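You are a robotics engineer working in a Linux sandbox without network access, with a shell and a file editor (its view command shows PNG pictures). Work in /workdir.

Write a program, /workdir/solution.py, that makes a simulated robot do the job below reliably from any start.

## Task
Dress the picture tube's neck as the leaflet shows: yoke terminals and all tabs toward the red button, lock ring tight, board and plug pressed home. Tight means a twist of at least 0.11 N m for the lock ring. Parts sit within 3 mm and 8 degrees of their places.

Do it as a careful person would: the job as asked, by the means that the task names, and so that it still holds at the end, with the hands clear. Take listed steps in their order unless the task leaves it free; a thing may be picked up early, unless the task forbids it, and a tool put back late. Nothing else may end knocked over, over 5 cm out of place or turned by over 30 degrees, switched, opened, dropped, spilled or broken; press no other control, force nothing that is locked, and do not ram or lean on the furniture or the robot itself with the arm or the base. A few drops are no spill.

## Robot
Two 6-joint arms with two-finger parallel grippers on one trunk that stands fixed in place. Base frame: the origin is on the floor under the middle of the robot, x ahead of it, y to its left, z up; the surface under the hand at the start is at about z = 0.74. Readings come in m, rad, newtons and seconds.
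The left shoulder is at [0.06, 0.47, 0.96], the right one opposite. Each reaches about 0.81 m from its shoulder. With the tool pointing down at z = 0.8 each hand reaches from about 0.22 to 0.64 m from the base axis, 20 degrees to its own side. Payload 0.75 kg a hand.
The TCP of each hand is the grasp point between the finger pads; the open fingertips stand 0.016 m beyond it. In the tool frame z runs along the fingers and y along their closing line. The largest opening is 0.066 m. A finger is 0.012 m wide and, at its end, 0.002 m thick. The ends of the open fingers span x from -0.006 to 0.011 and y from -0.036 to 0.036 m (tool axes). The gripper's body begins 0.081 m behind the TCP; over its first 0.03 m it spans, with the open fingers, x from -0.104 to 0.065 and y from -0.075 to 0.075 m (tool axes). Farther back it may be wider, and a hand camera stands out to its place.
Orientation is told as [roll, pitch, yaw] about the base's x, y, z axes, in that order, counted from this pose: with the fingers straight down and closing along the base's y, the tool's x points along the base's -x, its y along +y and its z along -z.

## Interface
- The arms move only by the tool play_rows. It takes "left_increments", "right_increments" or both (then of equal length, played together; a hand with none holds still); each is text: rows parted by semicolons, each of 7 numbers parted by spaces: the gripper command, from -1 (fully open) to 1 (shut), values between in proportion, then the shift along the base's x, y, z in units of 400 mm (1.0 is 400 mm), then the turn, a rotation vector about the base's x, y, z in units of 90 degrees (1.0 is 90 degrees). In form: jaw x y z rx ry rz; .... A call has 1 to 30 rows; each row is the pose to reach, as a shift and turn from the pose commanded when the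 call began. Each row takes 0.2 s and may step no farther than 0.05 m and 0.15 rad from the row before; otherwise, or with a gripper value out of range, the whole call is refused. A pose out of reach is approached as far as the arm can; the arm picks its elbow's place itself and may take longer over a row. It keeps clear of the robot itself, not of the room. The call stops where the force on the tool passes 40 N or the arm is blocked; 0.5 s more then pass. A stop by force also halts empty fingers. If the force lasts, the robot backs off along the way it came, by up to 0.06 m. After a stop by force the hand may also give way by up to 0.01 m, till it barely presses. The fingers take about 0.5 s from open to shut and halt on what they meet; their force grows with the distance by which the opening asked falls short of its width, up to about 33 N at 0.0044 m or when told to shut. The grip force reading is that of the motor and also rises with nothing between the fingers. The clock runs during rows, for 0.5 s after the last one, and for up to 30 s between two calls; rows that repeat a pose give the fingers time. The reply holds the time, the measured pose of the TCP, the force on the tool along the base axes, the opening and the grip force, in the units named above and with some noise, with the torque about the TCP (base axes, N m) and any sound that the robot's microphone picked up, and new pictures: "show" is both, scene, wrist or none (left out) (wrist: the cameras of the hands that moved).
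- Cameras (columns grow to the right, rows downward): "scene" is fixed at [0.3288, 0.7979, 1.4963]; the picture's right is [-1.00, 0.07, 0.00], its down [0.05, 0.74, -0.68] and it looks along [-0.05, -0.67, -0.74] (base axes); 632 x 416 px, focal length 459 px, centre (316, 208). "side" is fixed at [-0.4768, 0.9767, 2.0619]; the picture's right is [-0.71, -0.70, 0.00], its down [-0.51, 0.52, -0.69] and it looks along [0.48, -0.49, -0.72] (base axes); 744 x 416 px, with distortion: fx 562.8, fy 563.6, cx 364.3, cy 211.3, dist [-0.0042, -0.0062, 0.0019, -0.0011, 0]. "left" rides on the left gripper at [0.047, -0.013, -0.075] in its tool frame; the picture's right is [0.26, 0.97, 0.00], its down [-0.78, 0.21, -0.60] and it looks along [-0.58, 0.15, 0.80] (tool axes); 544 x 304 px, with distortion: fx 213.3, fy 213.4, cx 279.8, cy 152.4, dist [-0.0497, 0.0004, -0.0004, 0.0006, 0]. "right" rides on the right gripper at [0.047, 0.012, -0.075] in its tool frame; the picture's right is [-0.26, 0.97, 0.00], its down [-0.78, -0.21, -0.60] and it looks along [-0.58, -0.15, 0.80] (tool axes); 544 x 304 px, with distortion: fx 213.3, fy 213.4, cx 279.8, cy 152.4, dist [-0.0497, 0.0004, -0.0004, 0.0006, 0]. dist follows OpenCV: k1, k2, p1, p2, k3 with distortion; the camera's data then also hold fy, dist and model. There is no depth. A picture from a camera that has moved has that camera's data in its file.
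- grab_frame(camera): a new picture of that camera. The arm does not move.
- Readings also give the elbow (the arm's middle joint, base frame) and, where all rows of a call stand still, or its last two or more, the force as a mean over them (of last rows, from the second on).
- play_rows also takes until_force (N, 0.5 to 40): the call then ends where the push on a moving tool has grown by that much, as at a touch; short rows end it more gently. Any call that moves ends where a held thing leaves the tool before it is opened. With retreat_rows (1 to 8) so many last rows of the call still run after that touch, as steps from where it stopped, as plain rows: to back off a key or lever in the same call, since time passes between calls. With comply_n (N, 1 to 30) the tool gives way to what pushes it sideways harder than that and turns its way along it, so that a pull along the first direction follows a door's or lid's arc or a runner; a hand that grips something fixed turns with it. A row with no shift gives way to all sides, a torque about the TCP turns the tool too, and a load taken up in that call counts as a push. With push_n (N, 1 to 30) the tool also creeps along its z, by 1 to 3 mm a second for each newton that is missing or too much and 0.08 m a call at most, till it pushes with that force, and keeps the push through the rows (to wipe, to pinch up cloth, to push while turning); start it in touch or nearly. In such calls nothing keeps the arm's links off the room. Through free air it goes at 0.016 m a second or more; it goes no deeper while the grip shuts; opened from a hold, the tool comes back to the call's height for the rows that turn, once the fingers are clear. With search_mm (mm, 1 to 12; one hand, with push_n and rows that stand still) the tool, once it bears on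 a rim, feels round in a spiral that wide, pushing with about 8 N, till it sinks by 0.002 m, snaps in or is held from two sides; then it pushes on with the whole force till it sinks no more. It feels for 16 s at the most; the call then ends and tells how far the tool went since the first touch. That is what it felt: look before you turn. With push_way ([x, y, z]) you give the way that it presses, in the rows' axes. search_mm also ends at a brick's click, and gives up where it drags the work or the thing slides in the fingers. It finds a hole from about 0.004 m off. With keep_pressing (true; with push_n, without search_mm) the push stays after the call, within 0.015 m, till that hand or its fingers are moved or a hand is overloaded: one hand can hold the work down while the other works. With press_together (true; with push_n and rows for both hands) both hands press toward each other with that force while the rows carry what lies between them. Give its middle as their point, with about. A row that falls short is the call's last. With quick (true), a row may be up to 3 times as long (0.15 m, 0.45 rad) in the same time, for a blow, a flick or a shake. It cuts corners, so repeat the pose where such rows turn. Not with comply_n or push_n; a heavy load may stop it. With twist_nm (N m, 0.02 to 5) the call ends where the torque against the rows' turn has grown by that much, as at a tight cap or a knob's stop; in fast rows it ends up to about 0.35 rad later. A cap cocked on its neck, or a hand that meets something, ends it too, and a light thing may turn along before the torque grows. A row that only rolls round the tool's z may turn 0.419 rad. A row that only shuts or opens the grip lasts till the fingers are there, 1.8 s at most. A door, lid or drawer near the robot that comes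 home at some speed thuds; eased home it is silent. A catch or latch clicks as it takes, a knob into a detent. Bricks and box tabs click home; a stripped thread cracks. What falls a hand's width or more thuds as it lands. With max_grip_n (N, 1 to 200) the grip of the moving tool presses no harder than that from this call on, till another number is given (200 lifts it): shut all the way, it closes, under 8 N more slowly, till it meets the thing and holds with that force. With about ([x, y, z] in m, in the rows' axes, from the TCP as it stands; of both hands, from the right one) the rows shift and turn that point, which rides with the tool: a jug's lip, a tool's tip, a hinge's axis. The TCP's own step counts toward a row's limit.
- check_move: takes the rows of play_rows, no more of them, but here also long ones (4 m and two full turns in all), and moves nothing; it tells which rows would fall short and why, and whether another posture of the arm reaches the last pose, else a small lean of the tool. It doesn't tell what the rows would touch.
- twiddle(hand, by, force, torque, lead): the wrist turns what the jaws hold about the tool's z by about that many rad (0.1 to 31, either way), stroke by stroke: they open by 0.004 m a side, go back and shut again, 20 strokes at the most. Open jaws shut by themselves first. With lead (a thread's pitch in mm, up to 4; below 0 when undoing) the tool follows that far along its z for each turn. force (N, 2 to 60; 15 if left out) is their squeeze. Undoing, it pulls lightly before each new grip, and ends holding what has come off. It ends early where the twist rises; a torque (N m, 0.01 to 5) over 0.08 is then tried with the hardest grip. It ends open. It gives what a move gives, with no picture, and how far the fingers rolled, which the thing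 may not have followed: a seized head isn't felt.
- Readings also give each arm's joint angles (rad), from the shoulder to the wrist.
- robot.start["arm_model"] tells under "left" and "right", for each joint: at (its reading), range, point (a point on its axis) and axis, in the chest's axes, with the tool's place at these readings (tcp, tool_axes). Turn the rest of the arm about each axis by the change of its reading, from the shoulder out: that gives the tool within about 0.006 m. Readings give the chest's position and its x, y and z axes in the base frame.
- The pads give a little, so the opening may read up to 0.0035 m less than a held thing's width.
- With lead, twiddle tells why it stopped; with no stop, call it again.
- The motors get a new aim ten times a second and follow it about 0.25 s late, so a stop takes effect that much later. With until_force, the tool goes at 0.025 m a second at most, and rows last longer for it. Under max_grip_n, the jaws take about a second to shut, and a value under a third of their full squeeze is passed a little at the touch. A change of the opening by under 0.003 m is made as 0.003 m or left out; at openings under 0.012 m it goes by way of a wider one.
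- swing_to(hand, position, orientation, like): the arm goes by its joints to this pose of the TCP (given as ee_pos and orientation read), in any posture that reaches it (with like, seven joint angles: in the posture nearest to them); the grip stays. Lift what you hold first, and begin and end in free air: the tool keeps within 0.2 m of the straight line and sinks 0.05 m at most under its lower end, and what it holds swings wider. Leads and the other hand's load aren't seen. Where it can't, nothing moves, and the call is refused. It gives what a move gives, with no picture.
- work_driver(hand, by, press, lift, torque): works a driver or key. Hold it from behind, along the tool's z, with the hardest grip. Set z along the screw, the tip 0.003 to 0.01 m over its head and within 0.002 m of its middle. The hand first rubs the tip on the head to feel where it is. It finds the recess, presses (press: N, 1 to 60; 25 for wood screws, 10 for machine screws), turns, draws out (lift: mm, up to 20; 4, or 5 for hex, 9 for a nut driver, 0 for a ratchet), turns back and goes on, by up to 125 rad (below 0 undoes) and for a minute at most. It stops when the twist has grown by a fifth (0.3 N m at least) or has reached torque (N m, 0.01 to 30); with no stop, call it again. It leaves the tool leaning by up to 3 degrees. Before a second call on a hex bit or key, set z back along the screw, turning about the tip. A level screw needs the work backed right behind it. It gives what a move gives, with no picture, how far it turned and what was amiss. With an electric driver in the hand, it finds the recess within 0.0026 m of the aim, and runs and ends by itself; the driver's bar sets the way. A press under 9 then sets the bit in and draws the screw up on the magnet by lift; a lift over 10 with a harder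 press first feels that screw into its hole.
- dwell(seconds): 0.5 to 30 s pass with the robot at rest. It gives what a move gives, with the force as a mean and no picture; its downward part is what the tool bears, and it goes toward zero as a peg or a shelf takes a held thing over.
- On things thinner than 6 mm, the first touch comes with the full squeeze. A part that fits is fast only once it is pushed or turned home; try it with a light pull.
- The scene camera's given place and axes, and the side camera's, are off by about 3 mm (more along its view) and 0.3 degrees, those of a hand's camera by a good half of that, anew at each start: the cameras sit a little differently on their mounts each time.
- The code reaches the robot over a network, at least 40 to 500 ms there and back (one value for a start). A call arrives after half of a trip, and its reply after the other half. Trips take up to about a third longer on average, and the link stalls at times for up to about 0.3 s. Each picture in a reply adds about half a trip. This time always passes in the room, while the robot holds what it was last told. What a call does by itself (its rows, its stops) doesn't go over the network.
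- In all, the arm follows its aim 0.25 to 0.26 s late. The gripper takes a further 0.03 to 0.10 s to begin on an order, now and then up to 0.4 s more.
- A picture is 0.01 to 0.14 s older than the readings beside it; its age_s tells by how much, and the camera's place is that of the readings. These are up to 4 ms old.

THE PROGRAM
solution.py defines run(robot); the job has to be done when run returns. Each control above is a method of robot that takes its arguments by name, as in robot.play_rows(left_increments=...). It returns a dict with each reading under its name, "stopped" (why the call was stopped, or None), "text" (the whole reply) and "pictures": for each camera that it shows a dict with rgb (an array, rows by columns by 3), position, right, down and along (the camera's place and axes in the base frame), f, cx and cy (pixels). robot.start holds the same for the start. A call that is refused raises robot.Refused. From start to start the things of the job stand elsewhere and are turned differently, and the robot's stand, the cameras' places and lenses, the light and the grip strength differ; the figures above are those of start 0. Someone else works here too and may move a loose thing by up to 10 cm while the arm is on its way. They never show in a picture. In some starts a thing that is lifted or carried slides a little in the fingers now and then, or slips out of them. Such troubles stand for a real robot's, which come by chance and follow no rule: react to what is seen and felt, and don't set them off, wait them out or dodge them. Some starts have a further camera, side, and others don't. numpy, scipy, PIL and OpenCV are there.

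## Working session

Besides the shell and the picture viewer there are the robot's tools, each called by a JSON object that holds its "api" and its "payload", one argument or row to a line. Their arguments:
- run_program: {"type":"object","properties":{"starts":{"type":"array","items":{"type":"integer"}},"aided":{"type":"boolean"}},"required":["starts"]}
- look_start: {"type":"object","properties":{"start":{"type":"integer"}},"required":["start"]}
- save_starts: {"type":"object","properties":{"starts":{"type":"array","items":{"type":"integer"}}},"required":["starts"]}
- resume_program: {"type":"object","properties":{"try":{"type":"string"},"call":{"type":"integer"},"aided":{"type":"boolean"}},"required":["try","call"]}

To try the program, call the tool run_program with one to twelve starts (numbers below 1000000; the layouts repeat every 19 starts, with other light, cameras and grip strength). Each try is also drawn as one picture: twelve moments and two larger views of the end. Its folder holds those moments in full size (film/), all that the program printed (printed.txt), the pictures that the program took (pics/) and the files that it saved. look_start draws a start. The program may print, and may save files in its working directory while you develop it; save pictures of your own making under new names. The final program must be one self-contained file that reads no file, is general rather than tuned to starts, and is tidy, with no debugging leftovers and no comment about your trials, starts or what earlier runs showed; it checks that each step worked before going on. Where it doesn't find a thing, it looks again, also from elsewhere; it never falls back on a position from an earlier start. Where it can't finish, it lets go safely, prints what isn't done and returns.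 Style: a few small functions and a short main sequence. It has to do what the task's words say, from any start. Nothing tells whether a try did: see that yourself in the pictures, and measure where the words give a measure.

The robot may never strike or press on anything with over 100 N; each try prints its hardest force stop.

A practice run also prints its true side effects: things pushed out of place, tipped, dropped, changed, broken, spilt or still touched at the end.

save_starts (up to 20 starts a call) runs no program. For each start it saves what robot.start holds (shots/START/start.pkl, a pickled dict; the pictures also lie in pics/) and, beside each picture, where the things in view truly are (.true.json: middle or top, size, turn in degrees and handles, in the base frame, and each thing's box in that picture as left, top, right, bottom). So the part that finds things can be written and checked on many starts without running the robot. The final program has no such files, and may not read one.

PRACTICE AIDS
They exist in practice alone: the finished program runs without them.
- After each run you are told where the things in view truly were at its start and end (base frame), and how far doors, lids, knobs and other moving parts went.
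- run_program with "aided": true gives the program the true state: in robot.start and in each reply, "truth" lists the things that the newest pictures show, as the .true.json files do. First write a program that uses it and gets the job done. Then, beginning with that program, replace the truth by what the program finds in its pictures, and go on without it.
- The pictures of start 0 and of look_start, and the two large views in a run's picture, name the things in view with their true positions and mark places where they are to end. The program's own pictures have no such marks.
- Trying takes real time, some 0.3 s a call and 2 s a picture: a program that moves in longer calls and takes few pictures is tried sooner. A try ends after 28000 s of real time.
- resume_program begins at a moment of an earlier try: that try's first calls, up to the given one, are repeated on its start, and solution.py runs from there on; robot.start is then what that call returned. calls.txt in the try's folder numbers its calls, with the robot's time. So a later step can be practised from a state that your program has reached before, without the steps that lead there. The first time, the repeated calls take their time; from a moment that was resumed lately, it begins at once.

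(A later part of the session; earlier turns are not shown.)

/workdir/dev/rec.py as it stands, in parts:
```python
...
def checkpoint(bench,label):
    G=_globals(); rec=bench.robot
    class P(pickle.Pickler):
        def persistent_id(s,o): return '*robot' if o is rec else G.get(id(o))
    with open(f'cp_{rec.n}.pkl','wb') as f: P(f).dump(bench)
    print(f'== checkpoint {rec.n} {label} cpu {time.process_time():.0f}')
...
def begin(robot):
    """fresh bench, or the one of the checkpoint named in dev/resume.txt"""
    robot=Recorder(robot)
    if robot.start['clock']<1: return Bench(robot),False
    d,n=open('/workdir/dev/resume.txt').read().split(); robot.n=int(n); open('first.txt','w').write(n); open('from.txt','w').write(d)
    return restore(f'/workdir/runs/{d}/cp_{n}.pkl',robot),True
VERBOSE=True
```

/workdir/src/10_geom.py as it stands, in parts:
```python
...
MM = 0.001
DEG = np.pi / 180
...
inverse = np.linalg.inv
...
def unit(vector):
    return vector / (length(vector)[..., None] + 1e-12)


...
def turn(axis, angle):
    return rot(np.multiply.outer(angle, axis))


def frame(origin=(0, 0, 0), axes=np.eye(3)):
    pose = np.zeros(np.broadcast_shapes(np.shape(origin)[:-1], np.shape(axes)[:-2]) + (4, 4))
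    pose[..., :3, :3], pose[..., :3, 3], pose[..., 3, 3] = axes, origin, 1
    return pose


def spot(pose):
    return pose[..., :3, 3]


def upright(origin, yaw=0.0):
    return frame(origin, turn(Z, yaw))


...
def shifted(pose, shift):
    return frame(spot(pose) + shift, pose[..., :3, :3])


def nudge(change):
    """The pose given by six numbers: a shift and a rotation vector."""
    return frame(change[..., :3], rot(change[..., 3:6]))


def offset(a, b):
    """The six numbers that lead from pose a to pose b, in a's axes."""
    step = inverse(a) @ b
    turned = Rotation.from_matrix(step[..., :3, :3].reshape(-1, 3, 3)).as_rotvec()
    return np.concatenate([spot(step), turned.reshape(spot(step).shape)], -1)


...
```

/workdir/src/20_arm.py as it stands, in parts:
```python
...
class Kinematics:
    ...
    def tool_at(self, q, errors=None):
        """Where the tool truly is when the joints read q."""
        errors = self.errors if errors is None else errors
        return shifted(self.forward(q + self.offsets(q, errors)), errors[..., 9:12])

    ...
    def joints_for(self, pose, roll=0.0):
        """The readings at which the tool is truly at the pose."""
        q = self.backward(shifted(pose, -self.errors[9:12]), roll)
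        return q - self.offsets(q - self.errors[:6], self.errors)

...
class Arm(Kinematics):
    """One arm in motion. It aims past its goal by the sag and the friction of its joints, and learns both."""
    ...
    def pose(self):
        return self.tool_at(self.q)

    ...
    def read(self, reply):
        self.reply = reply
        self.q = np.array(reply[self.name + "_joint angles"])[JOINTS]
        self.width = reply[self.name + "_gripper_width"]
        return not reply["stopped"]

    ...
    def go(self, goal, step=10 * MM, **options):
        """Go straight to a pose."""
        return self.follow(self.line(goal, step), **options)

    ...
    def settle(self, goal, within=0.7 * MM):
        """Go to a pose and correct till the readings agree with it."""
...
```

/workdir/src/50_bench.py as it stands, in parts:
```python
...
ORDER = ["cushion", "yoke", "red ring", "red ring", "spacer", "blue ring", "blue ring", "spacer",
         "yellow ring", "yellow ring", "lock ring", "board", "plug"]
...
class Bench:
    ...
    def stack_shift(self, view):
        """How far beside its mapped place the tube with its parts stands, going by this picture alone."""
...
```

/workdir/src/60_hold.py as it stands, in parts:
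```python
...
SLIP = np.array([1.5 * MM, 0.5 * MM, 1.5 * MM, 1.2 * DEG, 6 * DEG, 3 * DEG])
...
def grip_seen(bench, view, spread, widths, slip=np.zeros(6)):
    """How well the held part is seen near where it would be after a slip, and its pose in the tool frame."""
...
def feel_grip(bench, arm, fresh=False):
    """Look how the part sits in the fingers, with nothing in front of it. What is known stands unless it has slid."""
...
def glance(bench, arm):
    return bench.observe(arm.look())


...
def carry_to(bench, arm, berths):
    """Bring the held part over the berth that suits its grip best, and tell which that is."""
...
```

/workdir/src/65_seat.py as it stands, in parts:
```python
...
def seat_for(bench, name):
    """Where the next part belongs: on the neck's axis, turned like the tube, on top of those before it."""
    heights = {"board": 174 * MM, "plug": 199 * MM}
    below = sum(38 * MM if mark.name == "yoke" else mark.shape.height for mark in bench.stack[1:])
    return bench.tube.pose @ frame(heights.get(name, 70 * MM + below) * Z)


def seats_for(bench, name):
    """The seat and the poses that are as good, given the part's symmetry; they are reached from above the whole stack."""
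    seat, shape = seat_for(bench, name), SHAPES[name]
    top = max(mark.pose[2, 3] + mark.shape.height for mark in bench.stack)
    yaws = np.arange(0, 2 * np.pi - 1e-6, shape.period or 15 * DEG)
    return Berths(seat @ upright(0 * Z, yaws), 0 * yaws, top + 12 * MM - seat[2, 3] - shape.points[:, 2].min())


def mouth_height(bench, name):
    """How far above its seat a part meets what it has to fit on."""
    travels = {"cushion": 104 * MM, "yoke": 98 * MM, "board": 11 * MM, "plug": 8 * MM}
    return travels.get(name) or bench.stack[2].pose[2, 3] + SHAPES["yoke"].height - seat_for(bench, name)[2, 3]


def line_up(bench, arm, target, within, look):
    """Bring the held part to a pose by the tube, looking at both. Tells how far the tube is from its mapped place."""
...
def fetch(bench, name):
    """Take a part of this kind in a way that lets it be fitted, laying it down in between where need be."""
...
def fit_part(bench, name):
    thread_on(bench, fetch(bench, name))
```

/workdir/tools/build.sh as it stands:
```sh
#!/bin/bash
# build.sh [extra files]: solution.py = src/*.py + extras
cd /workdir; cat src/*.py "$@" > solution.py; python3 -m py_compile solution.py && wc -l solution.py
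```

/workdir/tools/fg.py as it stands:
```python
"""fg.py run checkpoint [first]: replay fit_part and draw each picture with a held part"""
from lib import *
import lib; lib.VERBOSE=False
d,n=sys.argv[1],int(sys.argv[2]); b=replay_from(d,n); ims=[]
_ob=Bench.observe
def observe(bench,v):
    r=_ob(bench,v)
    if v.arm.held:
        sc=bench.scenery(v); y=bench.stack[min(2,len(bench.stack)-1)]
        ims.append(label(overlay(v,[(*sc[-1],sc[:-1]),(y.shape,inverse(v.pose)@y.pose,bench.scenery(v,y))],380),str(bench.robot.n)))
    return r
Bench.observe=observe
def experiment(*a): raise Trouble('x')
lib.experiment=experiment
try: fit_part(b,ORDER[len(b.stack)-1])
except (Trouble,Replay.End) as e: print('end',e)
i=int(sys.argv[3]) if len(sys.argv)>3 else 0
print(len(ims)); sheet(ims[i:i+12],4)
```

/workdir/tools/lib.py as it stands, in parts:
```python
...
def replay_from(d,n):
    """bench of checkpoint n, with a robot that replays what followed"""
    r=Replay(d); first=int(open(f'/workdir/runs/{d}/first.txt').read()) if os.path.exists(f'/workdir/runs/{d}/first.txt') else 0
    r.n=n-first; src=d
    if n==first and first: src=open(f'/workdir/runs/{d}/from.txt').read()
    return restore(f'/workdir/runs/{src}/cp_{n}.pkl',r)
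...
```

{"api": "resume_program", "payload": {
  "try": "026_start4",
  "call": 316
}}

```text
start 4: the program ran to its end; ended at 526 s after 26 calls; force stops 0; side effects: pt ring5 is still touched; picture: runs/027_start4/film.png
truly, at the start (base frame, m): rubber cushion middle [0.285, 0.36, 0.759], turned -90.0 degrees; deflection yoke middle [0.426, 0.416, 0.791], turned 31.0 degrees; magnet ring middle [0.365, -0.11, 0.758], turned -90.0 degrees; magnet ring middle [0.29, 0.44, 0.758], turned 90.0 degrees; spacer ring middle [0.37, 0.515, 0.757], turned -90.0 degrees; magnet ring middle [0.28, -0.035, 0.758], turned -90.0 degrees; magnet ring middle [0.28, 0.515, 0.758], turned -90.0 degrees; spacer ring middle [0.285, 0.04, 0.757], turned -90.0 degrees; magnet ring middle [0.29, -0.11, 0.758], turned 90.0 degrees; magnet ring middle [0.365, -0.035, 0.758], turned -90.0 degrees; lock ring middle [0.37, 0.04, 0.754], turned -90.0 degrees; neck board middle [0.437, 0.005, 0.76], turned 132.0 degrees; spark gap plug middle [0.38, -0.143, 0.754], turned -82.0 degrees; picture tube middle [0.375, 0.2, 0.841], turned -90.0 degrees; tube job board middle [0.44, 0.2, 0.752], turned -90.0 degrees; tube leaflet middle [0.601, 0.2, 0.881], turned -90.0 degrees
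truly, at the end (base frame, m): rubber cushion middle [0.375, 0.201, 0.821], turned -133.0 degrees; deflection yoke middle [0.373, 0.2, 0.867], turned -93.0 degrees; magnet ring middle [0.37, 0.2, 0.868], turned -93.0 degrees; magnet ring middle [0.371, 0.201, 0.864], turned -95.0 degrees; spacer ring middle [0.376, 0.2, 0.871], turned 87.0 degrees; magnet ring middle [0.37, 0.199, 0.875], turned -89.0 degrees; magnet ring middle [0.37, 0.199, 0.879], turned -89.0 degrees; spacer ring middle [0.378, 0.197, 0.944], turned 92.0 degrees; magnet ring middle [0.29, -0.11, 0.758], turned 90.0 degrees; magnet ring middle [0.365, -0.035, 0.758], turned -90.0 degrees; lock ring middle [0.37, 0.04, 0.754], turned -90.0 degrees; neck board middle [0.437, 0.005, 0.76], turned 132.0 degrees; spark gap plug middle [0.38, -0.143, 0.754], turned -82.0 degrees; picture tube middle [0.375, 0.2, 0.841], turned -90.0 degrees; tube job board middle [0.44, 0.2, 0.752], turned -90.0 degrees; tube leaflet middle [0.601, 0.2, 0.881], turned -90.0 degrees
== checkpoint 316 spacer cpu 0
spacer left cost 0.00 lean 8 True [ 1.08  0.8   1.35  0.04  1.11 -2.73] cpu 1 484.3
   mark [-0.02 -0.05 -0.44 -0.06  0.09 -0.  ] True 0.99
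   mark [ 0.07  0.01 -0.05  0.06 -0.02 -0.  ] True 0.96
   width 0.04 0.041 29.1 [ 1.12 -0.14  0.67 -0.08  0.18 -0.28]
   grip [0.91 0.96] [-0.41 -0.27  0.65 -1.22 -0.26  1.1 ] 0.04
   grip [0.8  0.67] [ 0. -0.  0. -0. -0.  0.] 0.04
   miss [-0.63  0.24 -0.39  0.17  0.17  0.  ] shift [-0.24  0.21  0.61]
   miss [-0.45 -0.17 -0.7  -0.09 -0.09 -0.04] shift [-0.03  0.24  0.42]
   entered [-1.19  2.35 -2.38 -3.42 -5.98 -0.38] share 0.75 tipped 7.3 [1.4, -1.2, 0.2]
   grip [0.4  0.66 0.67 0.67 0.4  0.36 0.7 ] [ 0.55  0.25  1.13  0.37 -8.52 -0.15] 0.04
TROUBLE the spacer does not go on
```

```bash
cd /workdir/tools; python3 fg.py 027_start4 316 2>&1 | tail -12; ls ../runs/027_start4/pics | head -30
```

```text
spacer left cost 0.00 lean 8 True [ 1.08  0.8   1.35  0.04  1.11 -2.73] cpu 1 484.3
   mark [-0.02 -0.05 -0.44 -0.06  0.09 -0.  ] True 0.99
   mark [ 0.07  0.01 -0.05  0.06 -0.02 -0.  ] True 0.96
   width 0.04 0.041 29.1 [ 1.12 -0.14  0.67 -0.08  0.18 -0.28]
   grip [0.91 0.96] [-0.41 -0.27  0.65 -1.22 -0.26  1.1 ] 0.04
   grip [0.8  0.67] [ 0. -0.  0. -0. -0.  0.] 0.04
   miss [-0.63  0.24 -0.39  0.17  0.17  0.  ] shift [-0.24  0.21  0.61]
   miss [-0.45 -0.17 -0.7  -0.09 -0.09 -0.04] shift [-0.03  0.24  0.42]
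   entered [-1.19  2.35 -2.38 -3.42 -5.98 -0.38] share 0.75 tipped 7.3 [1.4, -1.2, 0.2]
   grip [0.4  0.66 0.67 0.67 0.4  0.36 0.7 ] [ 0.55  0.25  1.13  0.37 -8.52 -0.15] 0.04
end the spacer does not go on
5
361_left.json
361_left.png
365_left.json
365_left.png
369_left.json
369_left.png
373_left.json
373_left.png
380_left.json
380_left.png
384_left.json
384_left.png
386_left.json
386_left.png
388_left.json
388_left.png
```

View /workdir/v/a.png

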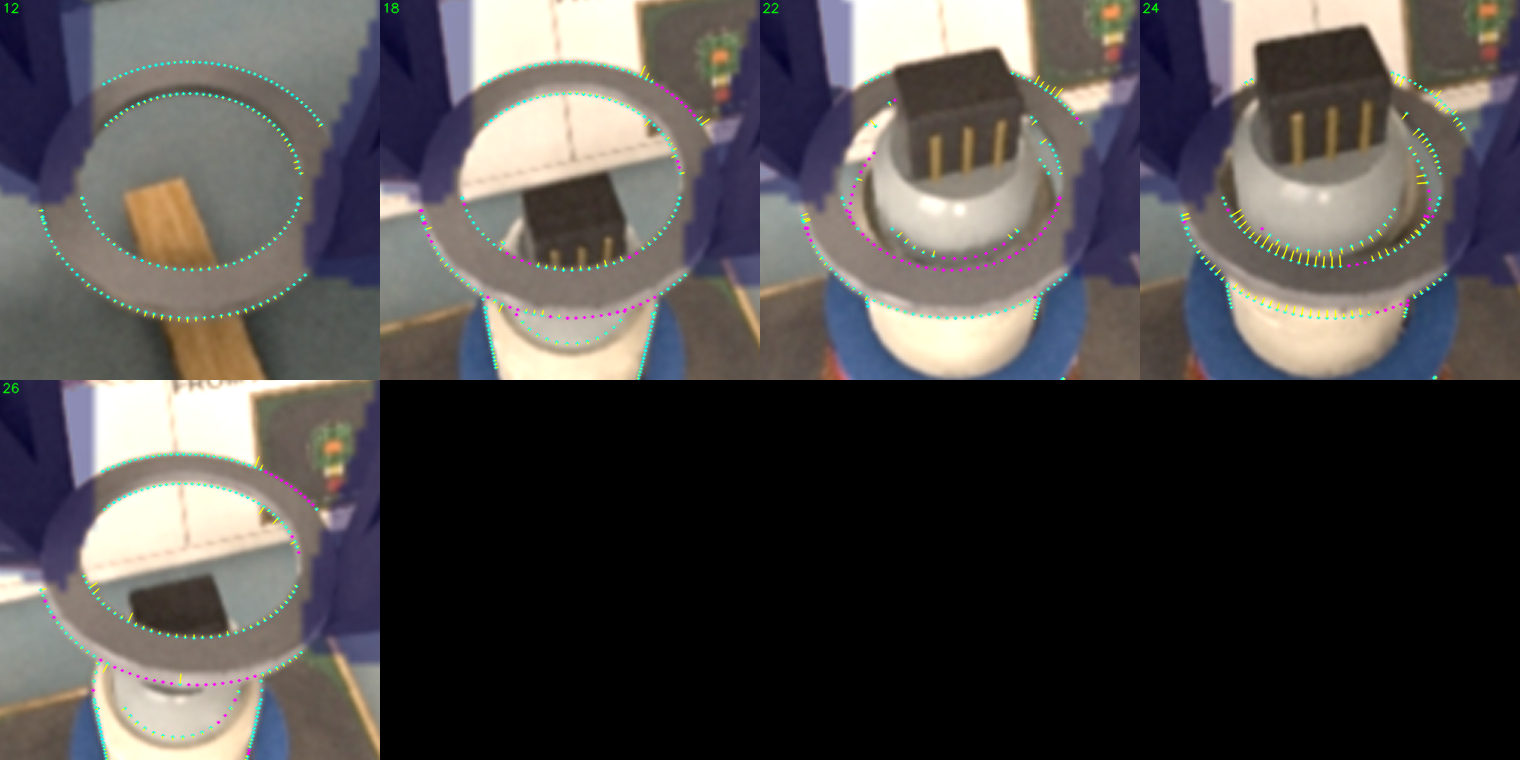

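```bash
cd /workdir/tools; cat > /tmp/d.py <<'E'
import sys; sys.path.insert(0,'/workdir/tools')
from lib import *
import lib; lib.VERBOSE=False
b=replay_from('027_start4',316)
_f=Arm.follow
def follow(s,path,**k):
    q0=s.q.copy(); r=_f(s,path,**k)
    print(b.robot.n,'want',(path[-1]-q0)*1e3,'got',(s.q-q0)*1e3,'tool err',(spot(s.pose)-spot(s.tool_at(path[-1])))*1e3,'lag',s.lag*1e3)
    return r
Arm.follow=follow
_l=Arm.look
def look(s):
    q=s.q.copy(); v=_l(s); print(b.robot.n,'  look',(s.q-q)*1e3,s.q); return v
Arm.look=look
try: fit_part(b,'spacer')
except Trouble as e: print(e)
E
python3 /tmp/d.py
```

```text
spacer left cost 0.00 lean 8 True [ 1.08  0.8   1.35  0.04  1.11 -2.73] cpu 1 484.3
4   look [-0.62  0.61  2.25  0.64 -1.79 -0.84] [ 1.07  0.73  1.3   0.04  1.22 -2.74]
   mark [-0.02 -0.05 -0.44 -0.06  0.09 -0.  ] True 0.99
5 want [  5.2   36.73  26.91   2.56 -58.78   4.02] got [  7.62  32.39  30.75   3.36 -59.21   0.84] tool err [-1.42 -0.16  1.2 ] lag [0.3  1.8  1.4  1.76 1.88 1.75]
6 want [-2.41  4.33 -3.84 -0.81  0.42  3.19] got [-2.  5. -2.  2.  3.  0.] tool err [-1.24  0.74 -0.66] lag [0.1  1.47 0.48 1.76 1.88 1.75]
7 want [-0.41 -0.67 -1.84 -2.81 -2.58  3.19] got [ 0.  0. -3. -4. -3.  0.] tool err [ 0.19 -0.3  -0.07] lag [0.1  1.47 1.06 2.36 2.1  1.75]
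8   look [-0.36  0.32 -0.12 -0.63  0.47 -0.27] [ 1.07  0.77  1.32  0.04  1.16 -2.74]
   mark [ 0.07  0.01 -0.05  0.06 -0.02 -0.  ] True 0.96
9 want [  3.45  27.81  19.98   0.8  -47.06   4.5 ] got [  2.36  29.68  19.12   2.63 -47.47   8.27] tool err [ 0.2   0.04 -0.7 ] lag [ 0.64  0.53  1.49  2.36  2.3  -0.14]
   width 0.04 0.041 29.1 [ 1.12 -0.14  0.67 -0.08  0.18 -0.28]
11 want [ -3.69 -67.46 -39.1   -3.45 106.61   4.36] got [ -2. -68. -42.  -3. 108.   4.] tool err [-0.45 -1.09  1.02] lag [-0.    0.81  2.94  2.13  1.61  0.04]
12   look [ 0.01 -0.57  1.89 -1.22  0.77  0.68] [ 1.08  0.73  1.3   0.04  1.22 -2.73]
   grip [0.91 0.96] [-0.41 -0.27  0.65 -1.22 -0.26  1.1 ] 0.04
16 want [  2.34   5.95  12.83  -0.89 -18.05   5.92] got [ 6.  7. 11. -2. -9.  7.] tool err [-1.75 -0.1  -0.09] lag [-1.83  0.28  3.85  2.13 -2.91 -0.5 ]
17 want [-3.66 -1.05  1.83  1.11 -9.05 -1.08] got [ -4.  -2.   5.   0. -14.   0.] tool err [ 0.25  0.19 -0.44] lag [-1.66  0.76  2.27  2.13 -0.44 -0.5 ]
18   look [ 0.03 -0.8  -0.9   0.63  0.36 -0.23] [ 0.75  0.16  1.75 -0.1   1.08  0.2 ]
   grip [0.8  0.67] [ 0. -0.  0. -0. -0.  0.] 0.04
   miss [-0.63  0.24 -0.39  0.17  0.17  0.  ] shift [-0.24  0.21  0.61]
19 want [  0.69  32.13  47.98  -3.08 -75.66   6.55] got [ -2.03  30.8   54.9   -3.63 -75.36  11.23] tool err [-0.82  2.42 -1.54] lag [-1.66  1.42 -1.19  2.95 -0.59 -3.95]
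20 want [ 2.72  1.33 -6.92  0.55 -0.31 -4.68] got [ 2.  0. -2.  1. -2. -9.] tool err [-0.73  0.97 -0.9 ] lag [-1.3   2.09 -3.65  2.95 -0.59 -1.79]
21 want [ 0.72  1.33 -4.92 -0.45  1.69  4.32] got [ 0.  3. -7.  0.  4.  3.] tool err [ 0.26  0.08 -0.13] lag [-1.3   1.25 -2.61  2.95 -1.75 -1.13]
22   look [-0.6  -0.4   0.84 -0.47 -0.47  0.34] [ 0.75  0.19  1.79 -0.1   1.01  0.21]
   miss [-0.45 -0.17 -0.7  -0.09 -0.09 -0.04] shift [-0.03  0.24  0.42]
23 want [  1.07   9.79  18.42  -1.41 -30.3    4.22] got [  0.6    7.4    8.16   5.47 -25.53   1.66] tool err [ 1.15 -2.32  3.88] lag [-1.17  2.45  2.51  2.95 -4.13  0.15]
24   look [-0.56 -0.44 -0.5  -0.28  1.06  0.04] [ 0.75  0.2   1.8  -0.09  0.98  0.21]
   entered [-1.19  2.35 -2.38 -3.42 -5.98 -0.38] share 0.75 tipped 7.3 [1.4, -1.2, 0.2]
25 want [ -0.   -41.3  -68.6    3.79 109.78  -7.76] got [  0.56 -39.56 -67.5    4.28 106.94  -2.04] tool err [-0.05 -0.41 -1.  ] lag [-1.17  1.57  1.97  2.43 -2.72 -1.14]
26   look [-0.24  0.55 -0.84 -0.22  0.64 -1.28] [ 0.75  0.16  1.73 -0.09  1.09  0.21]
   grip [0.4  0.66 0.67 0.67 0.4  0.36 0.7 ] [ 0.55  0.25  1.13  0.37 -8.52 -0.15] 0.04
the spacer does not go on
```

```bash
cd /workdir; cat > dev/x3.py <<'E'

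SC=[1e3,1e3,1e3,57,57,57]
def descend(arm,start,goal,rows,radius,twist=0,period=6):
    change=offset(start,goal)
    poses=start@nudge(np.linspace(0*change,change,rows))
    phase=np.arange(rows)*2*np.pi/period; env=np.minimum(1,np.minimum(np.arange(1,rows+1),np.arange(rows)[::-1])/2)
    poses=poses@arm.grip@upright(0*Z,twist*env*np.sin(phase/2))@inverse(arm.grip)
    path=arm.joints_for(poses,arm.q[3]); path+=np.round((arm.q-path[0])/(2*np.pi))*2*np.pi
    path[:,4]+=radius/arm.hand*env*np.cos(phase); path[:,3]+=radius/arm.hand/np.sin(path[:,4])*env*np.sin(phase)
    return arm.follow(path)
def trial(bench,arm,above,off,**k):
    mouth=mouth_height(bench,arm.held); off=np.array([*off,0])*MM
    arm.settle(above(mouth+5*MM)@inverse(arm.grip),MM)
    shift=bench.stack_shift(glance(bench,arm))
    arm.settle(shifted(above(mouth+2*MM),shift+off)@inverse(arm.grip),.8*MM)
    shift=bench.stack_shift(glance(bench,arm))
    m0=spot(arm.pose@arm.grip)-spot(above(mouth))-shift
    descend(arm,shifted(above(mouth+1.5*MM),shift+off)@inverse(arm.grip),shifted(above(mouth-5*MM),shift+off)@inverse(arm.grip),**k)
    view=glance(bench,arm)
    share,grip=grip_seen(bench,view,SLIP*[.3,.3,.3,.5,1,1],(3,2))
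    m1=spot(arm.pose@grip)-spot(above(mouth))-bench.stack_shift(view)
    print(off[:2]*1e3,k,'from',m0*1e3,'to',m1*1e3,'tip',offset(arm.grip,grip)[3:5]/DEG,'%.2f'%share,'IN' if m1[2]<-3.2*MM else 'caught')
    arm.go(shifted(arm.pose,(24*MM-m1[2])*Z),3*MM)
    feel_grip(bench,arm)
def run(robot):
    global VERBOSE; VERBOSE=False
    bench,resumed=begin(robot)
    arm=next((a for a in bench.arms if a.held),None)
    name=ORDER[len(bench.stack)-1]; seats=seats_for(bench,name)
    if not arm:
        arm=fetch(bench,name); bench.seat=carry_to(bench,arm,seats)
    def above(h): return shifted(bench.seat,spot(seat_for(bench,name))-spot(bench.seat)+h*Z)
    line_up(bench,arm,lambda:above(seats.rise-6*MM),1.5*MM,feel_grip); checkpoint(bench,'above')
    exec(open('/workdir/dev/trials.py').read(),globals(),locals())
E
cat > dev/trials.py <<'E'
for r in (1,2):
  for off in ((r,0),(0,r),(-r,0),(0,-r)): trial(bench,arm,above,off,rows=26,radius=1.5*MM)
E
tools/build.sh dev/rec.py dev/x3.py
```

```text
1557 solution.py
```

{"api": "resume_program", "payload": {
  "try": "026_start4",
  "call": 316
}}

```text
start 4: the program ran to its end; ended at 693 s after 119 calls; force stops 0; side effects: pt ring5 is still touched; picture: runs/028_start4/film.png
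truly, at the start (base frame, m): rubber cushion middle [0.285, 0.36, 0.759], turned -90.0 degrees; deflection yoke middle [0.426, 0.416, 0.791], turned 31.0 degrees; magnet ring middle [0.365, -0.11, 0.758], turned -90.0 degrees; magnet ring middle [0.29, 0.44, 0.758], turned 90.0 degrees; spacer ring middle [0.37, 0.515, 0.757], turned -90.0 degrees; magnet ring middle [0.28, -0.035, 0.758], turned -90.0 degrees; magnet ring middle [0.28, 0.515, 0.758], turned -90.0 degrees; spacer ring middle [0.285, 0.04, 0.757], turned -90.0 degrees; magnet ring middle [0.29, -0.11, 0.758], turned 90.0 degrees; magnet ring middle [0.365, -0.035, 0.758], turned -90.0 degrees; lock ring middle [0.37, 0.04, 0.754], turned -90.0 degrees; neck board middle [0.437, 0.005, 0.76], turned 132.0 degrees; spark gap plug middle [0.38, -0.143, 0.754], turned -82.0 degrees; picture tube middle [0.375, 0.2, 0.841], turned -90.0 degrees; tube job board middle [0.44, 0.2, 0.752], turned -90.0 degrees; tube leaflet middle [0.601, 0.2, 0.881], turned -90.0 degrees
truly, at the end (base frame, m): rubber cushion middle [0.375, 0.201, 0.821], turned -133.0 degrees; deflection yoke middle [0.373, 0.2, 0.867], turned -93.0 degrees; magnet ring middle [0.37, 0.2, 0.868], turned -93.0 degrees; magnet ring middle [0.371, 0.201, 0.864], turned -95.0 degrees; magnet ring middle [0.371, 0.199, 0.875], turned -89.0 degrees; magnet ring middle [0.371, 0.199, 0.879], turned -89.0 degrees; spacer ring middle [0.379, 0.196, 0.934], turned 93.0 degrees; magnet ring middle [0.29, -0.11, 0.758], turned 90.0 degrees; magnet ring middle [0.365, -0.035, 0.758], turned -90.0 degrees; lock ring middle [0.37, 0.04, 0.754], turned -90.0 degrees; neck board middle [0.437, 0.005, 0.76], turned 132.0 degrees; spark gap plug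 middle [0.38, -0.143, 0.754], turned -82.0 degrees; picture tube middle [0.375, 0.2, 0.841], turned -90.0 degrees; tube job board middle [0.44, 0.2, 0.752], turned -90.0 degrees; tube leaflet middle [0.601, 0.2, 0.881], turned -90.0 degrees; pocket torch middle [0.285, -0.485, 0.787], turned -86.0 degrees
spacer left cost 0.00 lean 8 True [ 1.08  0.8   1.35  0.04  1.11 -2.73] cpu 1 484.3
   mark [-0.   -0.03 -0.41 -0.15 -0.04  0.  ] True 0.93
   mark [ 0.07  0.   -0.04  0.01 -0.06  0.  ] True 0.9
   width 0.04 0.041 28.9 [ 0.64  0.4  -0.96 -0.03  0.32  0.29]
   grip [0.65 0.93] [-0.24  0.45  0.03  2.05 -2.92 -2.02] 0.04
   grip [0.75 0.63] [ 0. -0.  0.  0.  0. -0.] 0.04
   miss [-1.23  0.93 -0.07  0.01 -0.13  0.14] shift [-0.33  0.27  0.41]
   grip [0.77 0.58] [ 0. -0.  0.  0.  0. -0.] 0.04
   miss [-0.4  -0.62 -0.05 -0.23  0.15 -0.22] shift [0.11 0.37 0.21]
== checkpoint 343 above cpu 6
[1. 0.] {'rows': 26, 'radius': 0.0015} from [1.28 0.22 2.64] to [-1.25 -0.18 -6.85] tip [-0.7  -2.36] 0.85 IN
   grip [0.85 0.62] [ 0. -0.  0.  0.  0. -0.] 0.04
[0. 1.] {'rows': 26, 'radius': 0.0015} from [0.41 0.78 1.86] to [-0.12  0.22 -4.98] tip [-0.84 -1.04] 0.78 IN
   grip [0.69 0.69 0.68 0.59 0.38 0.32 0.06 0.42 0.29 0.43 0.67 0.62 0.59 0.69 0.34 0.4 ] [ 0. -0.  0.  0.  0. -0.] 0.04
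[-1.  0.] {'rows': 26, 'radius': 0.0015} from [-1.35  0.55  1.49] to [-0.95  0.4  -5.44] tip [-1.98 -2.53] 0.82 IN
   grip [0.7  0.59 0.65 0.62 0.39 0.31 0.12 0.43 0.26 0.44 0.64 0.54 0.34 0.59 0.29 0.42] [ 0. -0.  0.  0.  0. -0.] 0.04
[ 0. -1.] {'rows': 26, 'radius': 0.0015} from [0.22 0.32 2.  ] to [-0.85 -0.82 -7.76] tip [-1.06 -2.51] 0.73 IN
   grip [0.7  0.66] [ 0. -0.  0.  0.  0. -0.] 0.04
[2. 0.] {'rows': 26, 'radius': 0.0015} from [ 1.63 -0.85  1.81] to [ 0.72 -1.2  -3.9 ] tip [-5.5 -8.4] 0.68 IN
   grip [0.26 0.66 0.66 0.62 0.37 0.36 0.32 0.23 0.22 0.43 0.64 0.46 0.62 0.32 0.31 0.62] [  1.15   0.34   1.03   0.65 -11.27  -0.98] 0.04
[0. 2.] {'rows': 26, 'radius': 0.0015} from [-0.28  2.02  1.09] to [ 1.64  0.05 -0.14] tip [-0.38 -0.61] 0.68 caught
   grip [0.63 0.55 0.54 0.43 0.28 0.25 0.25 0.17 0.27 0.33 0.53 0.34 0.53 0.55 0.29 0.3 ] [-0.  0.  0. -0.  0.  0.] 0.0397
[-2.  0.] {'rows': 26, 'radius': 0.0015} from [-1.59  0.65  1.81] to [-2.   -0.4  -4.38] tip [-0.44 -1.46] 0.75 IN
   grip [0.61 0.51 0.52 0.41 0.29 0.25 0.54 0.13 0.28 0.34 0.51 0.53 0.52 0.51 0.34 0.32] [-0.  0.  0. -0.  0.  0.] 0.0397
[ 0. -2.] {'rows': 26, 'radius': 0.0015} from [-0.2  -2.32  2.06] to [ 1.27 -2.76 -1.14] tip [-3.36 -4.11] 0.65 caught
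   grip [0.22 0.54 0.12 0.45 0.33 0.25 0.54 0.21 0.28 0.33 0.54 0.29 0.51 0.34 0.35 0.31] [ 0.7   0.34  0.22  0.81 -7.05 -2.17] 0.0397
```

```bash
cd /workdir; python3 - <<'E'
s=open('dev/x3.py').read()
s=s.replace('def run(robot):','''def through(arm,poses,counts):
    P=np.concatenate([a@nudge(np.linspace(offset(a,b)/n,offset(a,b),n)) for a,b,n in zip(poses,poses[1:],counts)])@inverse(arm.grip)
    path=arm.joints_for(P,arm.q[3]); path+=np.round((arm.q-path[0])/(2*np.pi))*2*np.pi
    return arm.follow(path)
def tilted(bench,arm,above,off,tilt=12,press=1.2,lead=2,deep=1):
    mouth=mouth_height(bench,arm.held); axis=arm.pose[:3,1]; axis=unit(axis*[1,1,0])*np.sign(tilt); u=np.cross(axis,Z)
    off=(off[0]*u+off[1]*axis)*MM; shift=0*Z
    def P(d,h,t):
        b=above(mouth+h*MM); return frame(spot(b)+d*MM*u+shift+off,turn(axis,abs(t)*DEG)@b[:3,:3])
    def where(pose): 
        m=spot(pose)-spot(above(mouth))-shift; return np.array([m@u,m@axis,m[2]])*1e3
    for k in range(2):
        arm.settle(P(lead,6,tilt)@inverse(arm.grip),MM)
        shift=bench.stack_shift(glance(bench,arm))
    m0=where(arm.pose@arm.grip)
    drop=15.2*np.sin(abs(tilt)*DEG)
    through(arm,[P(lead,6,tilt),P(lead,.5-deep,tilt),P(-press,-deep,tilt),P(-press,-deep-drop,0),P(0,-8,0)],[5,4,10,4])
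    view=glance(bench,arm); shift=bench.stack_shift(view)
    share,grip=grip_seen(bench,view,SLIP*[.3,.3,.3,.5,1,1],(3,2))
    m1=where(arm.pose@grip)
    print(np.array([off@u,off@axis])*1e3,tilt,'from',m0,'to',m1,'tip',offset(inverse(arm.grip),inverse(grip))[3:5]/DEG,'%.2f'%share,'IN' if m1[2]<-5.5 else 'caught')
    arm.go(shifted(arm.pose,(24-m1[2])*MM*Z),3*MM)
    feel_grip(bench,arm)
def run(robot):''')
open('dev/x3.py','w').write(s)
E
cat > dev/trials.py <<'E'
for r in (1,2):
  for off in ((r,0),(0,r),(-r,0),(0,-r)): tilted(bench,arm,above,off)
E
tools/build.sh dev/rec.py dev/x3.py; echo "028_start4 343" > dev/resume.txt
```

```text
1580 solution.py
```

{"api": "resume_program", "payload": {
  "try": "028_start4",
  "call": 343
}}

```text
start 4: the program ran to its end; ended at 669 s after 80 calls; force stops 0; side effects: pt ring5 is still touched; picture: runs/029_start4/film.png
truly, at the start (base frame, m): rubber cushion middle [0.285, 0.36, 0.759], turned -90.0 degrees; deflection yoke middle [0.426, 0.416, 0.791], turned 31.0 degrees; magnet ring middle [0.365, -0.11, 0.758], turned -90.0 degrees; magnet ring middle [0.29, 0.44, 0.758], turned 90.0 degrees; spacer ring middle [0.37, 0.515, 0.757], turned -90.0 degrees; magnet ring middle [0.28, -0.035, 0.758], turned -90.0 degrees; magnet ring middle [0.28, 0.515, 0.758], turned -90.0 degrees; spacer ring middle [0.285, 0.04, 0.757], turned -90.0 degrees; magnet ring middle [0.29, -0.11, 0.758], turned 90.0 degrees; magnet ring middle [0.365, -0.035, 0.758], turned -90.0 degrees; lock ring middle [0.37, 0.04, 0.754], turned -90.0 degrees; neck board middle [0.437, 0.005, 0.76], turned 132.0 degrees; spark gap plug middle [0.38, -0.143, 0.754], turned -82.0 degrees; picture tube middle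 [0.375, 0.2, 0.841], turned -90.0 degrees; tube job board middle [0.44, 0.2, 0.752], turned -90.0 degrees; tube leaflet middle [0.601, 0.2, 0.881], turned -90.0 degrees
truly, at the end (base frame, m): rubber cushion middle [0.375, 0.201, 0.821], turned -133.0 degrees; deflection yoke middle [0.373, 0.2, 0.867], turned -92.0 degrees; magnet ring middle [0.37, 0.2, 0.868], turned -92.0 degrees; magnet ring middle [0.371, 0.201, 0.864], turned -94.0 degrees; magnet ring middle [0.37, 0.2, 0.875], turned -88.0 degrees; magnet ring middle [0.37, 0.2, 0.879], turned -88.0 degrees; spacer ring middle [0.379, 0.195, 0.938], turned 93.0 degrees; magnet ring middle [0.291, -0.11, 0.758], turned 90.0 degrees; magnet ring middle [0.365, -0.035, 0.758], turned -90.0 degrees; lock ring middle [0.37, 0.04, 0.754], turned -90.0 degrees; neck board middle [0.437, 0.005, 0.76], turned 132.0 degrees; spark gap plug middle [0.38, -0.143, 0.754], turned -82.0 degrees; picture tube middle [0.375, 0.2, 0.841], turned -90.0 degrees; tube job board middle [0.44, 0.2, 0.752], turned -90.0 degrees; tube leaflet middle [0.601, 0.2, 0.881], turned -90.0 degrees; pocket torch middle [0.285, -0.485, 0.787], turned -86.0 degrees
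   grip [0.79 0.64] [ 0. -0.  0.  0.  0. -0.] 0.04
   miss [-0.5  -0.58 -0.23 -0.22  0.14 -0.24] shift [-0.    0.22  0.31]
== checkpoint 344 above cpu 1
[ 1. -0.] 12 from [ 2.84 -1.14  6.21] to [-1.06 -0.24 -7.98] tip [ 0.06 -0.07] 0.74 IN
   grip [0.78 0.66] [ 0. -0.  0.  0.  0. -0.] 0.04
[0. 1.] 12 from [1.35 1.34 5.82] to [ -1.36  -0.07 -10.47] tip [ 0.25 -0.74] 0.65 IN
   grip [0.82 0.63] [ 0. -0.  0.  0.  0. -0.] 0.04
[-1. -0.] 12 from [1.39 0.32 6.65] to [-1.3  -0.43 -9.08] tip [-0.04 -1.92] 0.52 IN
   grip [0.75 0.67] [ 0. -0.  0.  0.  0. -0.] 0.04
[-0. -1.] 12 from [ 2.16 -1.71  6.91] to [-1.45 -0.41 -7.64] tip [-0.18 -2.18] 0.67 IN
   grip [0.82 0.69] [ 0. -0.  0.  0.  0. -0.] 0.04
[ 2. -0.] 12 from [5.48 0.2  6.21] to [ 2.79 -1.21 -5.02] tip [  0.4  -10.45] 0.52 caught
   grip [0.25 0.73] [  1.51   0.64   1.45   1.39 -16.33  -2.62] 0.0397
[0. 2.] 12 from [1.3  1.21 6.02] to [ 0.87 -0.93 -3.91] tip [-0.26 -7.14] 0.14 caught
   grip [0.21 0.14 0.17 0.63 0.24 0.2  0.31 0.3  0.11 0.12 0.31 0.17 0.61 0.15 0.12 0.3 ] [  2.96   0.47  -0.84   1.05 -18.44  -6.22] 0.0394
[-2.  0.] 12 from [-0.2   0.9   6.12] to [ -3.31   0.21 -10.79] tip [0.07 0.47] 0.58 IN
   grip [1.   0.83] [-0.  0.  0. -0. -0.  0.] 0.0394
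[-0. -2.] 12 from [ 2.07 -1.74  6.37] to [ 1.51 -1.26 -5.16] tip [-0. -0.] 0.00 caught
   grip [0.25 0.23 0.11 0.9 ] [  2.79   0.51  -1.76   0.34 -20.19 -11.77] 0.0381
```

```bash
cd /workdir; cat > dev/trials.py <<'E'
for t in (12,-12):
  for off in ((0,1.7),(0,-1.7),(-2,0),(1.2,0)): tilted(bench,arm,above,off,t,2.7,1.3)
for off in ((0,2.5),(0,-2.5),(-1.5,2),(1,-2)): tilted(bench,arm,above,off,12,2.7,1.3)
E
sed -i 's/\[5,4,10,4\])/[5,4,9,3,3])/; s/P(-press,-deep-drop,0),P(0,-8,0)\]/P(-press,-deep-drop,0),P(0,-deep-drop-1,0),P(0,-8,0)]/' dev/x3.py; tools/build.sh dev/rec.py dev/x3.py
```

```text
1580 solution.py
```

{"api": "resume_program", "payload": {
  "try": "028_start4",
  "call": 343
}}

```text
start 4: the program crashed; ended at 627 s after 56 calls; force stops 0; side effects: pt ring5 is still touched; picture: runs/030_start4/film.png
truly, at the start (base frame, m): rubber cushion middle [0.285, 0.36, 0.759], turned -90.0 degrees; deflection yoke middle [0.426, 0.416, 0.791], turned 31.0 degrees; magnet ring middle [0.365, -0.11, 0.758], turned -90.0 degrees; magnet ring middle [0.29, 0.44, 0.758], turned 90.0 degrees; spacer ring middle [0.37, 0.515, 0.757], turned -90.0 degrees; magnet ring middle [0.28, -0.035, 0.758], turned -90.0 degrees; magnet ring middle [0.28, 0.515, 0.758], turned -90.0 degrees; spacer ring middle [0.285, 0.04, 0.757], turned -90.0 degrees; magnet ring middle [0.29, -0.11, 0.758], turned 90.0 degrees; magnet ring middle [0.365, -0.035, 0.758], turned -90.0 degrees; lock ring middle [0.37, 0.04, 0.754], turned -90.0 degrees; neck board middle [0.437, 0.005, 0.76], turned 132.0 degrees; spark gap plug middle [0.38, -0.143, 0.754], turned -82.0 degrees; picture tube middle [0.375, 0.2, 0.841], turned -90.0 degrees; tube job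 board middle [0.44, 0.2, 0.752], turned -90.0 degrees; tube leaflet middle [0.601, 0.2, 0.881], turned -90.0 degrees
truly, at the end (base frame, m): rubber cushion middle [0.375, 0.201, 0.821], turned -133.0 degrees; deflection yoke middle [0.373, 0.2, 0.867], turned -92.0 degrees; magnet ring middle [0.37, 0.2, 0.868], turned -91.0 degrees; magnet ring middle [0.37, 0.201, 0.864], turned -93.0 degrees; magnet ring middle [0.37, 0.2, 0.875], turned -86.0 degrees; magnet ring middle [0.37, 0.2, 0.879], turned -86.0 degrees; spacer ring middle [0.377, 0.199, 0.936], turned 91.0 degrees; magnet ring middle [0.29, -0.11, 0.758], turned 90.0 degrees; magnet ring middle [0.365, -0.035, 0.758], turned -90.0 degrees; lock ring middle [0.37, 0.04, 0.754], turned -90.0 degrees; neck board middle [0.437, 0.005, 0.76], turned 132.0 degrees; spark gap plug middle [0.38, -0.143, 0.754], turned -82.0 degrees; picture tube middle [0.375, 0.2, 0.841], turned -90.0 degrees; tube job board middle [0.44, 0.2, 0.752], turned -90.0 degrees; tube leaflet middle [0.601, 0.2, 0.881], turned -90.0 degrees; pocket torch middle [0.285, -0.485, 0.787], turned -86.0 degrees
   grip [0.79 0.64] [ 0. -0.  0.  0.  0. -0.] 0.04
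   miss [-0.48 -0.57 -0.26 -0.22  0.15 -0.21] shift [-0.07  0.17  0.26]
== checkpoint 344 above cpu 1
[0.  1.7] 12 from [2.   1.19 6.23] to [-1.54  0.07 -7.76] tip [ 0.15 -0.91] 0.74 IN
   grip [0.75 0.65] [ 0. -0.  0.  0.  0. -0.] 0.04
[ 0.  -1.7] 12 from [ 1.88 -1.81  6.04] to [-0.86 -1.27 -8.68] tip [-0.05 -4.7 ] 0.70 IN
   grip [0.55 0.65 0.65 0.52 0.35 0.32 0.09 0.46 0.34 0.48 0.64 0.53 0.36 0.57 0.31 0.57] [ 0.55  0.28  0.98  0.37 -6.31 -0.44] 0.04
[-2.  0.] 12 from [0.19 0.25 6.77] to [ -1.49   0.09 -10.28] tip [0.39 0.07] 0.81 IN
   grip [0.78 0.6 ] [ 0.  0.  0. -0.  0. -0.] 0.04
[ 1.2 -0. ] 12 from [1.79 0.11 5.9 ] to [-0.23 -0.79 -6.15] tip [-0.06 -8.36] 0.25 IN
   grip [0.23 0.39 0.08 0.65 0.28 0.24 0.41 0.24 0.24 0.08 0.42 0.41 0.65 0.29 0.16 0.12] [  2.56   0.54  -0.54   1.77 -17.88  -5.33] 0.0397
[-0.   1.7] -12 from [2.25 2.17 4.76] to [ 1.24  0.73 -6.85] tip [ 0. -0.] 0.00 IN
   grip [0.22 0.09 0.09 0.28 0.16 0.05 0.23 0.14 0.11 0.13 0.11 0.07 0.14 0.06 0.1  0.18] [  4.03   0.24  -0.95   0.24 -21.49  -1.38] 0.0391
Traceback (most recent call last):
  File "solution.py", line 1580, in run
    exec(open('/workdir/dev/trials.py').read(),globals(),locals())
    ~~~~^^^^^^^^^^^^^^^^^^^^^^^^^^^^^^^^^^^^^^^^^^^^^^^^^^^^^^^^^^
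  File "<string>", line 2, in <module>
  File "solution.py", line 1570, in tilted
    feel_grip(bench,arm)
    ~~~~~~~~~^^^^^^^^^^^
  File "solution.py", line 1302, in feel_grip
    raise Trouble(f"the {arm.held} is not seen in the fingers")
<run_path>.Trouble: the spacer is not seen in the fingers
```

```bash
cd /workdir; grep -E "cost|entered|miss|seated|width|down" runs/025_start4/printed.txt runs/026_start4/printed.txt | cut -d: -f2- | cut -c1-150 | head -70; cat shots/4/pics/000_scene.true.json | head -c 600
```

```text
cushion left cost 0.6980518341670032 lean 40.00000000007162 True [ 0.04  0.47  2.27  0.62  0.97 -2.78] 20.290910224 67.7
   width 0.0484 0.056 1.6
   miss [ 0.    0.76  2.18  0.07 -0.03 -0.04] shift [-0.14 -0.09 -0.16]
   miss [-0.57  0.01  1.13  0.09  0.06  0.02] shift [-0.12 -0.16 -0.38]
   down [-1.31  0.51  0.6   0.16  0.27 -0.03] -0.0053113803788930585 [-0.7, 0.6, -0.7]
   seated [ 0.  0.  0. -0.  0. -0.] []
   seated [ 0.  0.  0. -0.  0. -0.] []
yoke left cost 0.0004938271604938274 lean 8.00000000048857 True [ 0.1   0.25  2.08  0.14  0.72 -1.08] 28.400305794 132.1
   width 0.0288 0.03 29.1
   miss [ 0.3   0.11  0.54 -0.2  -0.05  0.06] shift [ 0.22  0.47 -0.71]
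   miss [-0.17  0.19  1.62  0.11  0.01 -0.01] shift [-0.37  0.12 -0.89]
   miss [ 0.62  0.99 -0.14  0.16 -0.   -0.03] shift [ 0.8   0.44 -0.74]
   entered [ 1.26  0.2  -5.75  0.01 -0.2   0.06] tipped 0.07159032664759796 [-3.0, 3.1, -4.6]
   down [ 0.16  0.23  0.56 -0.23 -1.01  0.01] 0.06491281028445789 [-0.2, 0.1, -0.4]
   seated [-0.02  0.02  0.62  0.15  0.11 -0.05] [np.float64(0.9345794392523364)]
   seated [-0.08 -0.01  0.23 -0.01  0.91 -0.68] [np.float64(0.9345794392523364), np.float64(0.9014084507042254)]
red ring left cost 0.0004938271604938274 lean 8.00000000048857 True [ 0.19  0.22  2.49 -0.12  0.55  2.84] 37.958083188 188.1
   width 0.0437 0.046 28.9
   miss [-1.7   1.11  1.15  0.11  0.16 -0.24] shift [-0.18  0.31  0.17]
   miss [ 2.16 -0.76  0.58 -0.31 -0.14  0.26] shift [0.41 0.47 0.16]
   miss [-0.57 -0.76 -0.74  0.04  0.1  -0.03] shift [-0.13  0.33  0.17]
   miss [ 0.78 -0.41 -0.13 -0.03 -0.27 -0.08] shift [0.02 0.27 0.18]
   entered [-0.19  1.   -6.72  1.33  2.97  0.81] tipped 3.502271556907825 [-0.5, 0.1, -1.2]
   down [ 0.02 -0.74 -0.81  1.07  0.48  0.09] -0.0032854741733672095 [0.4, 0.5, -1.4]
   seated [ 0.16 -0.29 -0.42  2.38  1.53 -1.97] [np.float64(0.8201438848920863)]
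   seated [ 0.26 -0.26 -0.09  1.61  1.57 -2.26] [np.float64(0.8201438848920863), np.float64(0.7719298245614035)]
red ring left cost 0.24969207287075904 lean 24.000000000140716 True [ 1.13  1.1   0.8  -0.21  0.85  0.4 ] 44.222086464 246.7
   width 0.045 0.046 29.7
   miss [-1.62  0.62  0.88 -0.23  0.17  0.  ] shift [-0.07  0.08  0.01]
   miss [-0.66  0.45  0.54 -0.03  0.25 -0.17] shift [0.09 0.15 0.05]
   miss [-0.54  0.4   0.8   0.16  0.27 -0.16] shift [-0.21  0.11 -0.05]
   entered [ 1.22 -1.03 -6.63  0.15  0.38  0.36] tipped 1.0147620755649567 [-1.9, 1.6, -2.6]
   down [ 1.84 -1.54  0.19 -1.39 -0.12 -0.43] -0.005215340515448599 [-0.2, -0.5, -3.0]
   seated [ 0.44 -0.11 -0.71  0.73  1.86 -0.55] [np.float64(0.8571428571428571)]
   seated [ 0.59 -0.17 -0.57  1.02  1.65 -0.62] [np.float64(0.8571428571428571), np.float64(0.9574468085106383)]
spacer left cost 0.0004938271604938274 lean 8.00000000048857 True [-0.06  0.36  2.21 -0.24  0.63  2.18] 54.692529592 311.8
   width 0.0434 0.042 28.6
   miss [-2.05  0.55 -1.15  0.29 -0.63  0.17] shift [-0.2   0.32  0.93]
   miss [-0.53 -0.08  0.31 -0.08  0.56 -0.01] shift [-0.24  0.31  0.71]
   miss [-0.13 -0.03  1.03 -4.68 -2.63  0.31] shift [-0.22 -0.03  0.36]
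   miss [-0.87  0.7  -0.8   1.37  0.59  0.18] shift [-0.06  0.16  0.13]
   entered [-0.77  1.71 -3.31 -8.68 -7.05  1.77] tipped 11.848105895254987 [0.4, 0.0, 3.4]
   miss [-0.14  2.27 -1.45  1.46  0.46 -0.03] shift [-0.27  0.69  0.71]
   miss [ 0.35 -1.78  2.01 -5.25 -3.5   0.72] shift [-0.18  0.68  0.49]
spacer left cost 0.0004938271604938274 lean 8.00000000048857 True [-0.06  0.36  2.21 -0.24  0.63  2.18] 5.773076748 311.8
   width 0.0418 0.042 29.1
   miss [-0.52 -0.38  0.74 -0.83 -1.05  0.87] shift [-0.19  0.49  0.9 ]
   miss [ 0.68 -0.09  0.23 -0.12 -0.13 -0.09] shift [-0.05 -0.02  0.28]
   entered [ 0.79  0.15 -6.93 -3.58 -2.32  0.7 ] share 0.82 tipped 4.153938463606651 [-1.4, 2.2, -0.7]
   down [ 0.   -0.28 -0.88  0.09  0.1   0.04] -0.007701276013027 [0.7, -2.0, -1.3]
   seated [-0.25  0.04 -0.48  1.56 -0.95  0.07] [np.float64(0.8888888888888888)]
   seated [-0.26  0.12 -1.02  1.95 -0.57  1.01] [np.float64(0.8888888888888888), np.float64(0.9259259259259259)]
blue ring left cost 0.0004938271604938274 lean 8.00000000048857 True [ 1.12  1.    0.95  0.1   1.25 -2.1 ] 14.690448487 369.1
   width 0.0434 0.046 28.7
   miss [ 2.01 -0.32 -0.94 -0.16 -0.79 -0.29] shift [0.49 0.11 0.48]
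   miss [-1.08  0.99 -0.69  0.1   0.21 -0.24] shift [0.42 0.04 0.24]
   miss [-0.52  0.3  -0.75 -0.01  0.12  0.03] shift [0.39 0.07 0.64]
   entered [ 0.47  0.09 -6.42  0.28  0.28 -0.07] share 0.84 tipped 0.38442199299713753 [2.9, -1.7, 0.3]
   down [-1.08  0.09 -0.03  0.05  0.17  0.15] -0.006081805774432158 [0.7, -1.4, 0.9]
   seated [ 0.28  0.01  0.52  0.3  -1.96  0.33] [np.float64(0.9389312977099237)]
   seated [ 0.36  0.02  0.39  0.4  -2.32  0.45] [np.float64(0.9389312977099237), np.float64(0.9223300970873787)]
blue ring left cost 0.043480343922677515 lean 8.00000000048857 True [-0.25  0.22  2.49  0.11  0.54 -2.75] 21.295164993 420.6
   width 0.045 0.046 29.1
   miss [-0.5   0.98  0.31 -0.12  0.15 -0.27] shift [0.24 0.06 0.24]
   miss [ 1.33  0.49  0.32 -0.17  0.04 -0.17] shift [0.23 0.2  0.13]
   miss [ 0.41  0.03 -0.33  0.27 -0.14  0.29] shift [-0.   -0.14  0.17]
   entered [-0.44  0.8  -2.   -0.86  1.05  0.62] share 0.86 tipped 1.6035526583746398 [1.1, -0.6, 1.5]
   miss [ 0.78  0.07 -1.89  0.   -0.2   0.04] shift [ 0.5  -0.01  0.49]
   miss [-1.45 -0.01  1.29 -0.38  0.35  0.04] shift [0.3  0.09 0.16]
   miss [ 0.79  0.07  0.15 -0.21 -0.17 -0.11] shift [-0.14 -0.24  0.35]
{"time_s": 0.0, "things": [{"name": "rubber cushion", "centre": [0.285, 0.36, 0.759], "size": [0.054, 0.054, 0.006], "yaw": -90.0, "tilt": 0, "foot_top_z": [0.756, 0.762], "box": [237, 218, 266, 237]}, {"name": "deflection yoke", "centre": [0.426, 0.416, 0.791], "size": [0.056, 0.061, 0.086], "yaw": 31.0, "tilt": 0, "foot_top_z": [0.748, 0.834], "box": [273, 156, 302, 202]}, {"name": "magnet ring", "centre": [0.365, -0.11, 0.758], "size": [0.044, 0.055, 0.004], "yaw": -90.0, "tilt": 0, "foot_top_z": [0.756, 0.76], "box": [473, 322, 505, 347]}, {"name": "magnet ring", "centre": [0.29, 0.44, 0.7
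```

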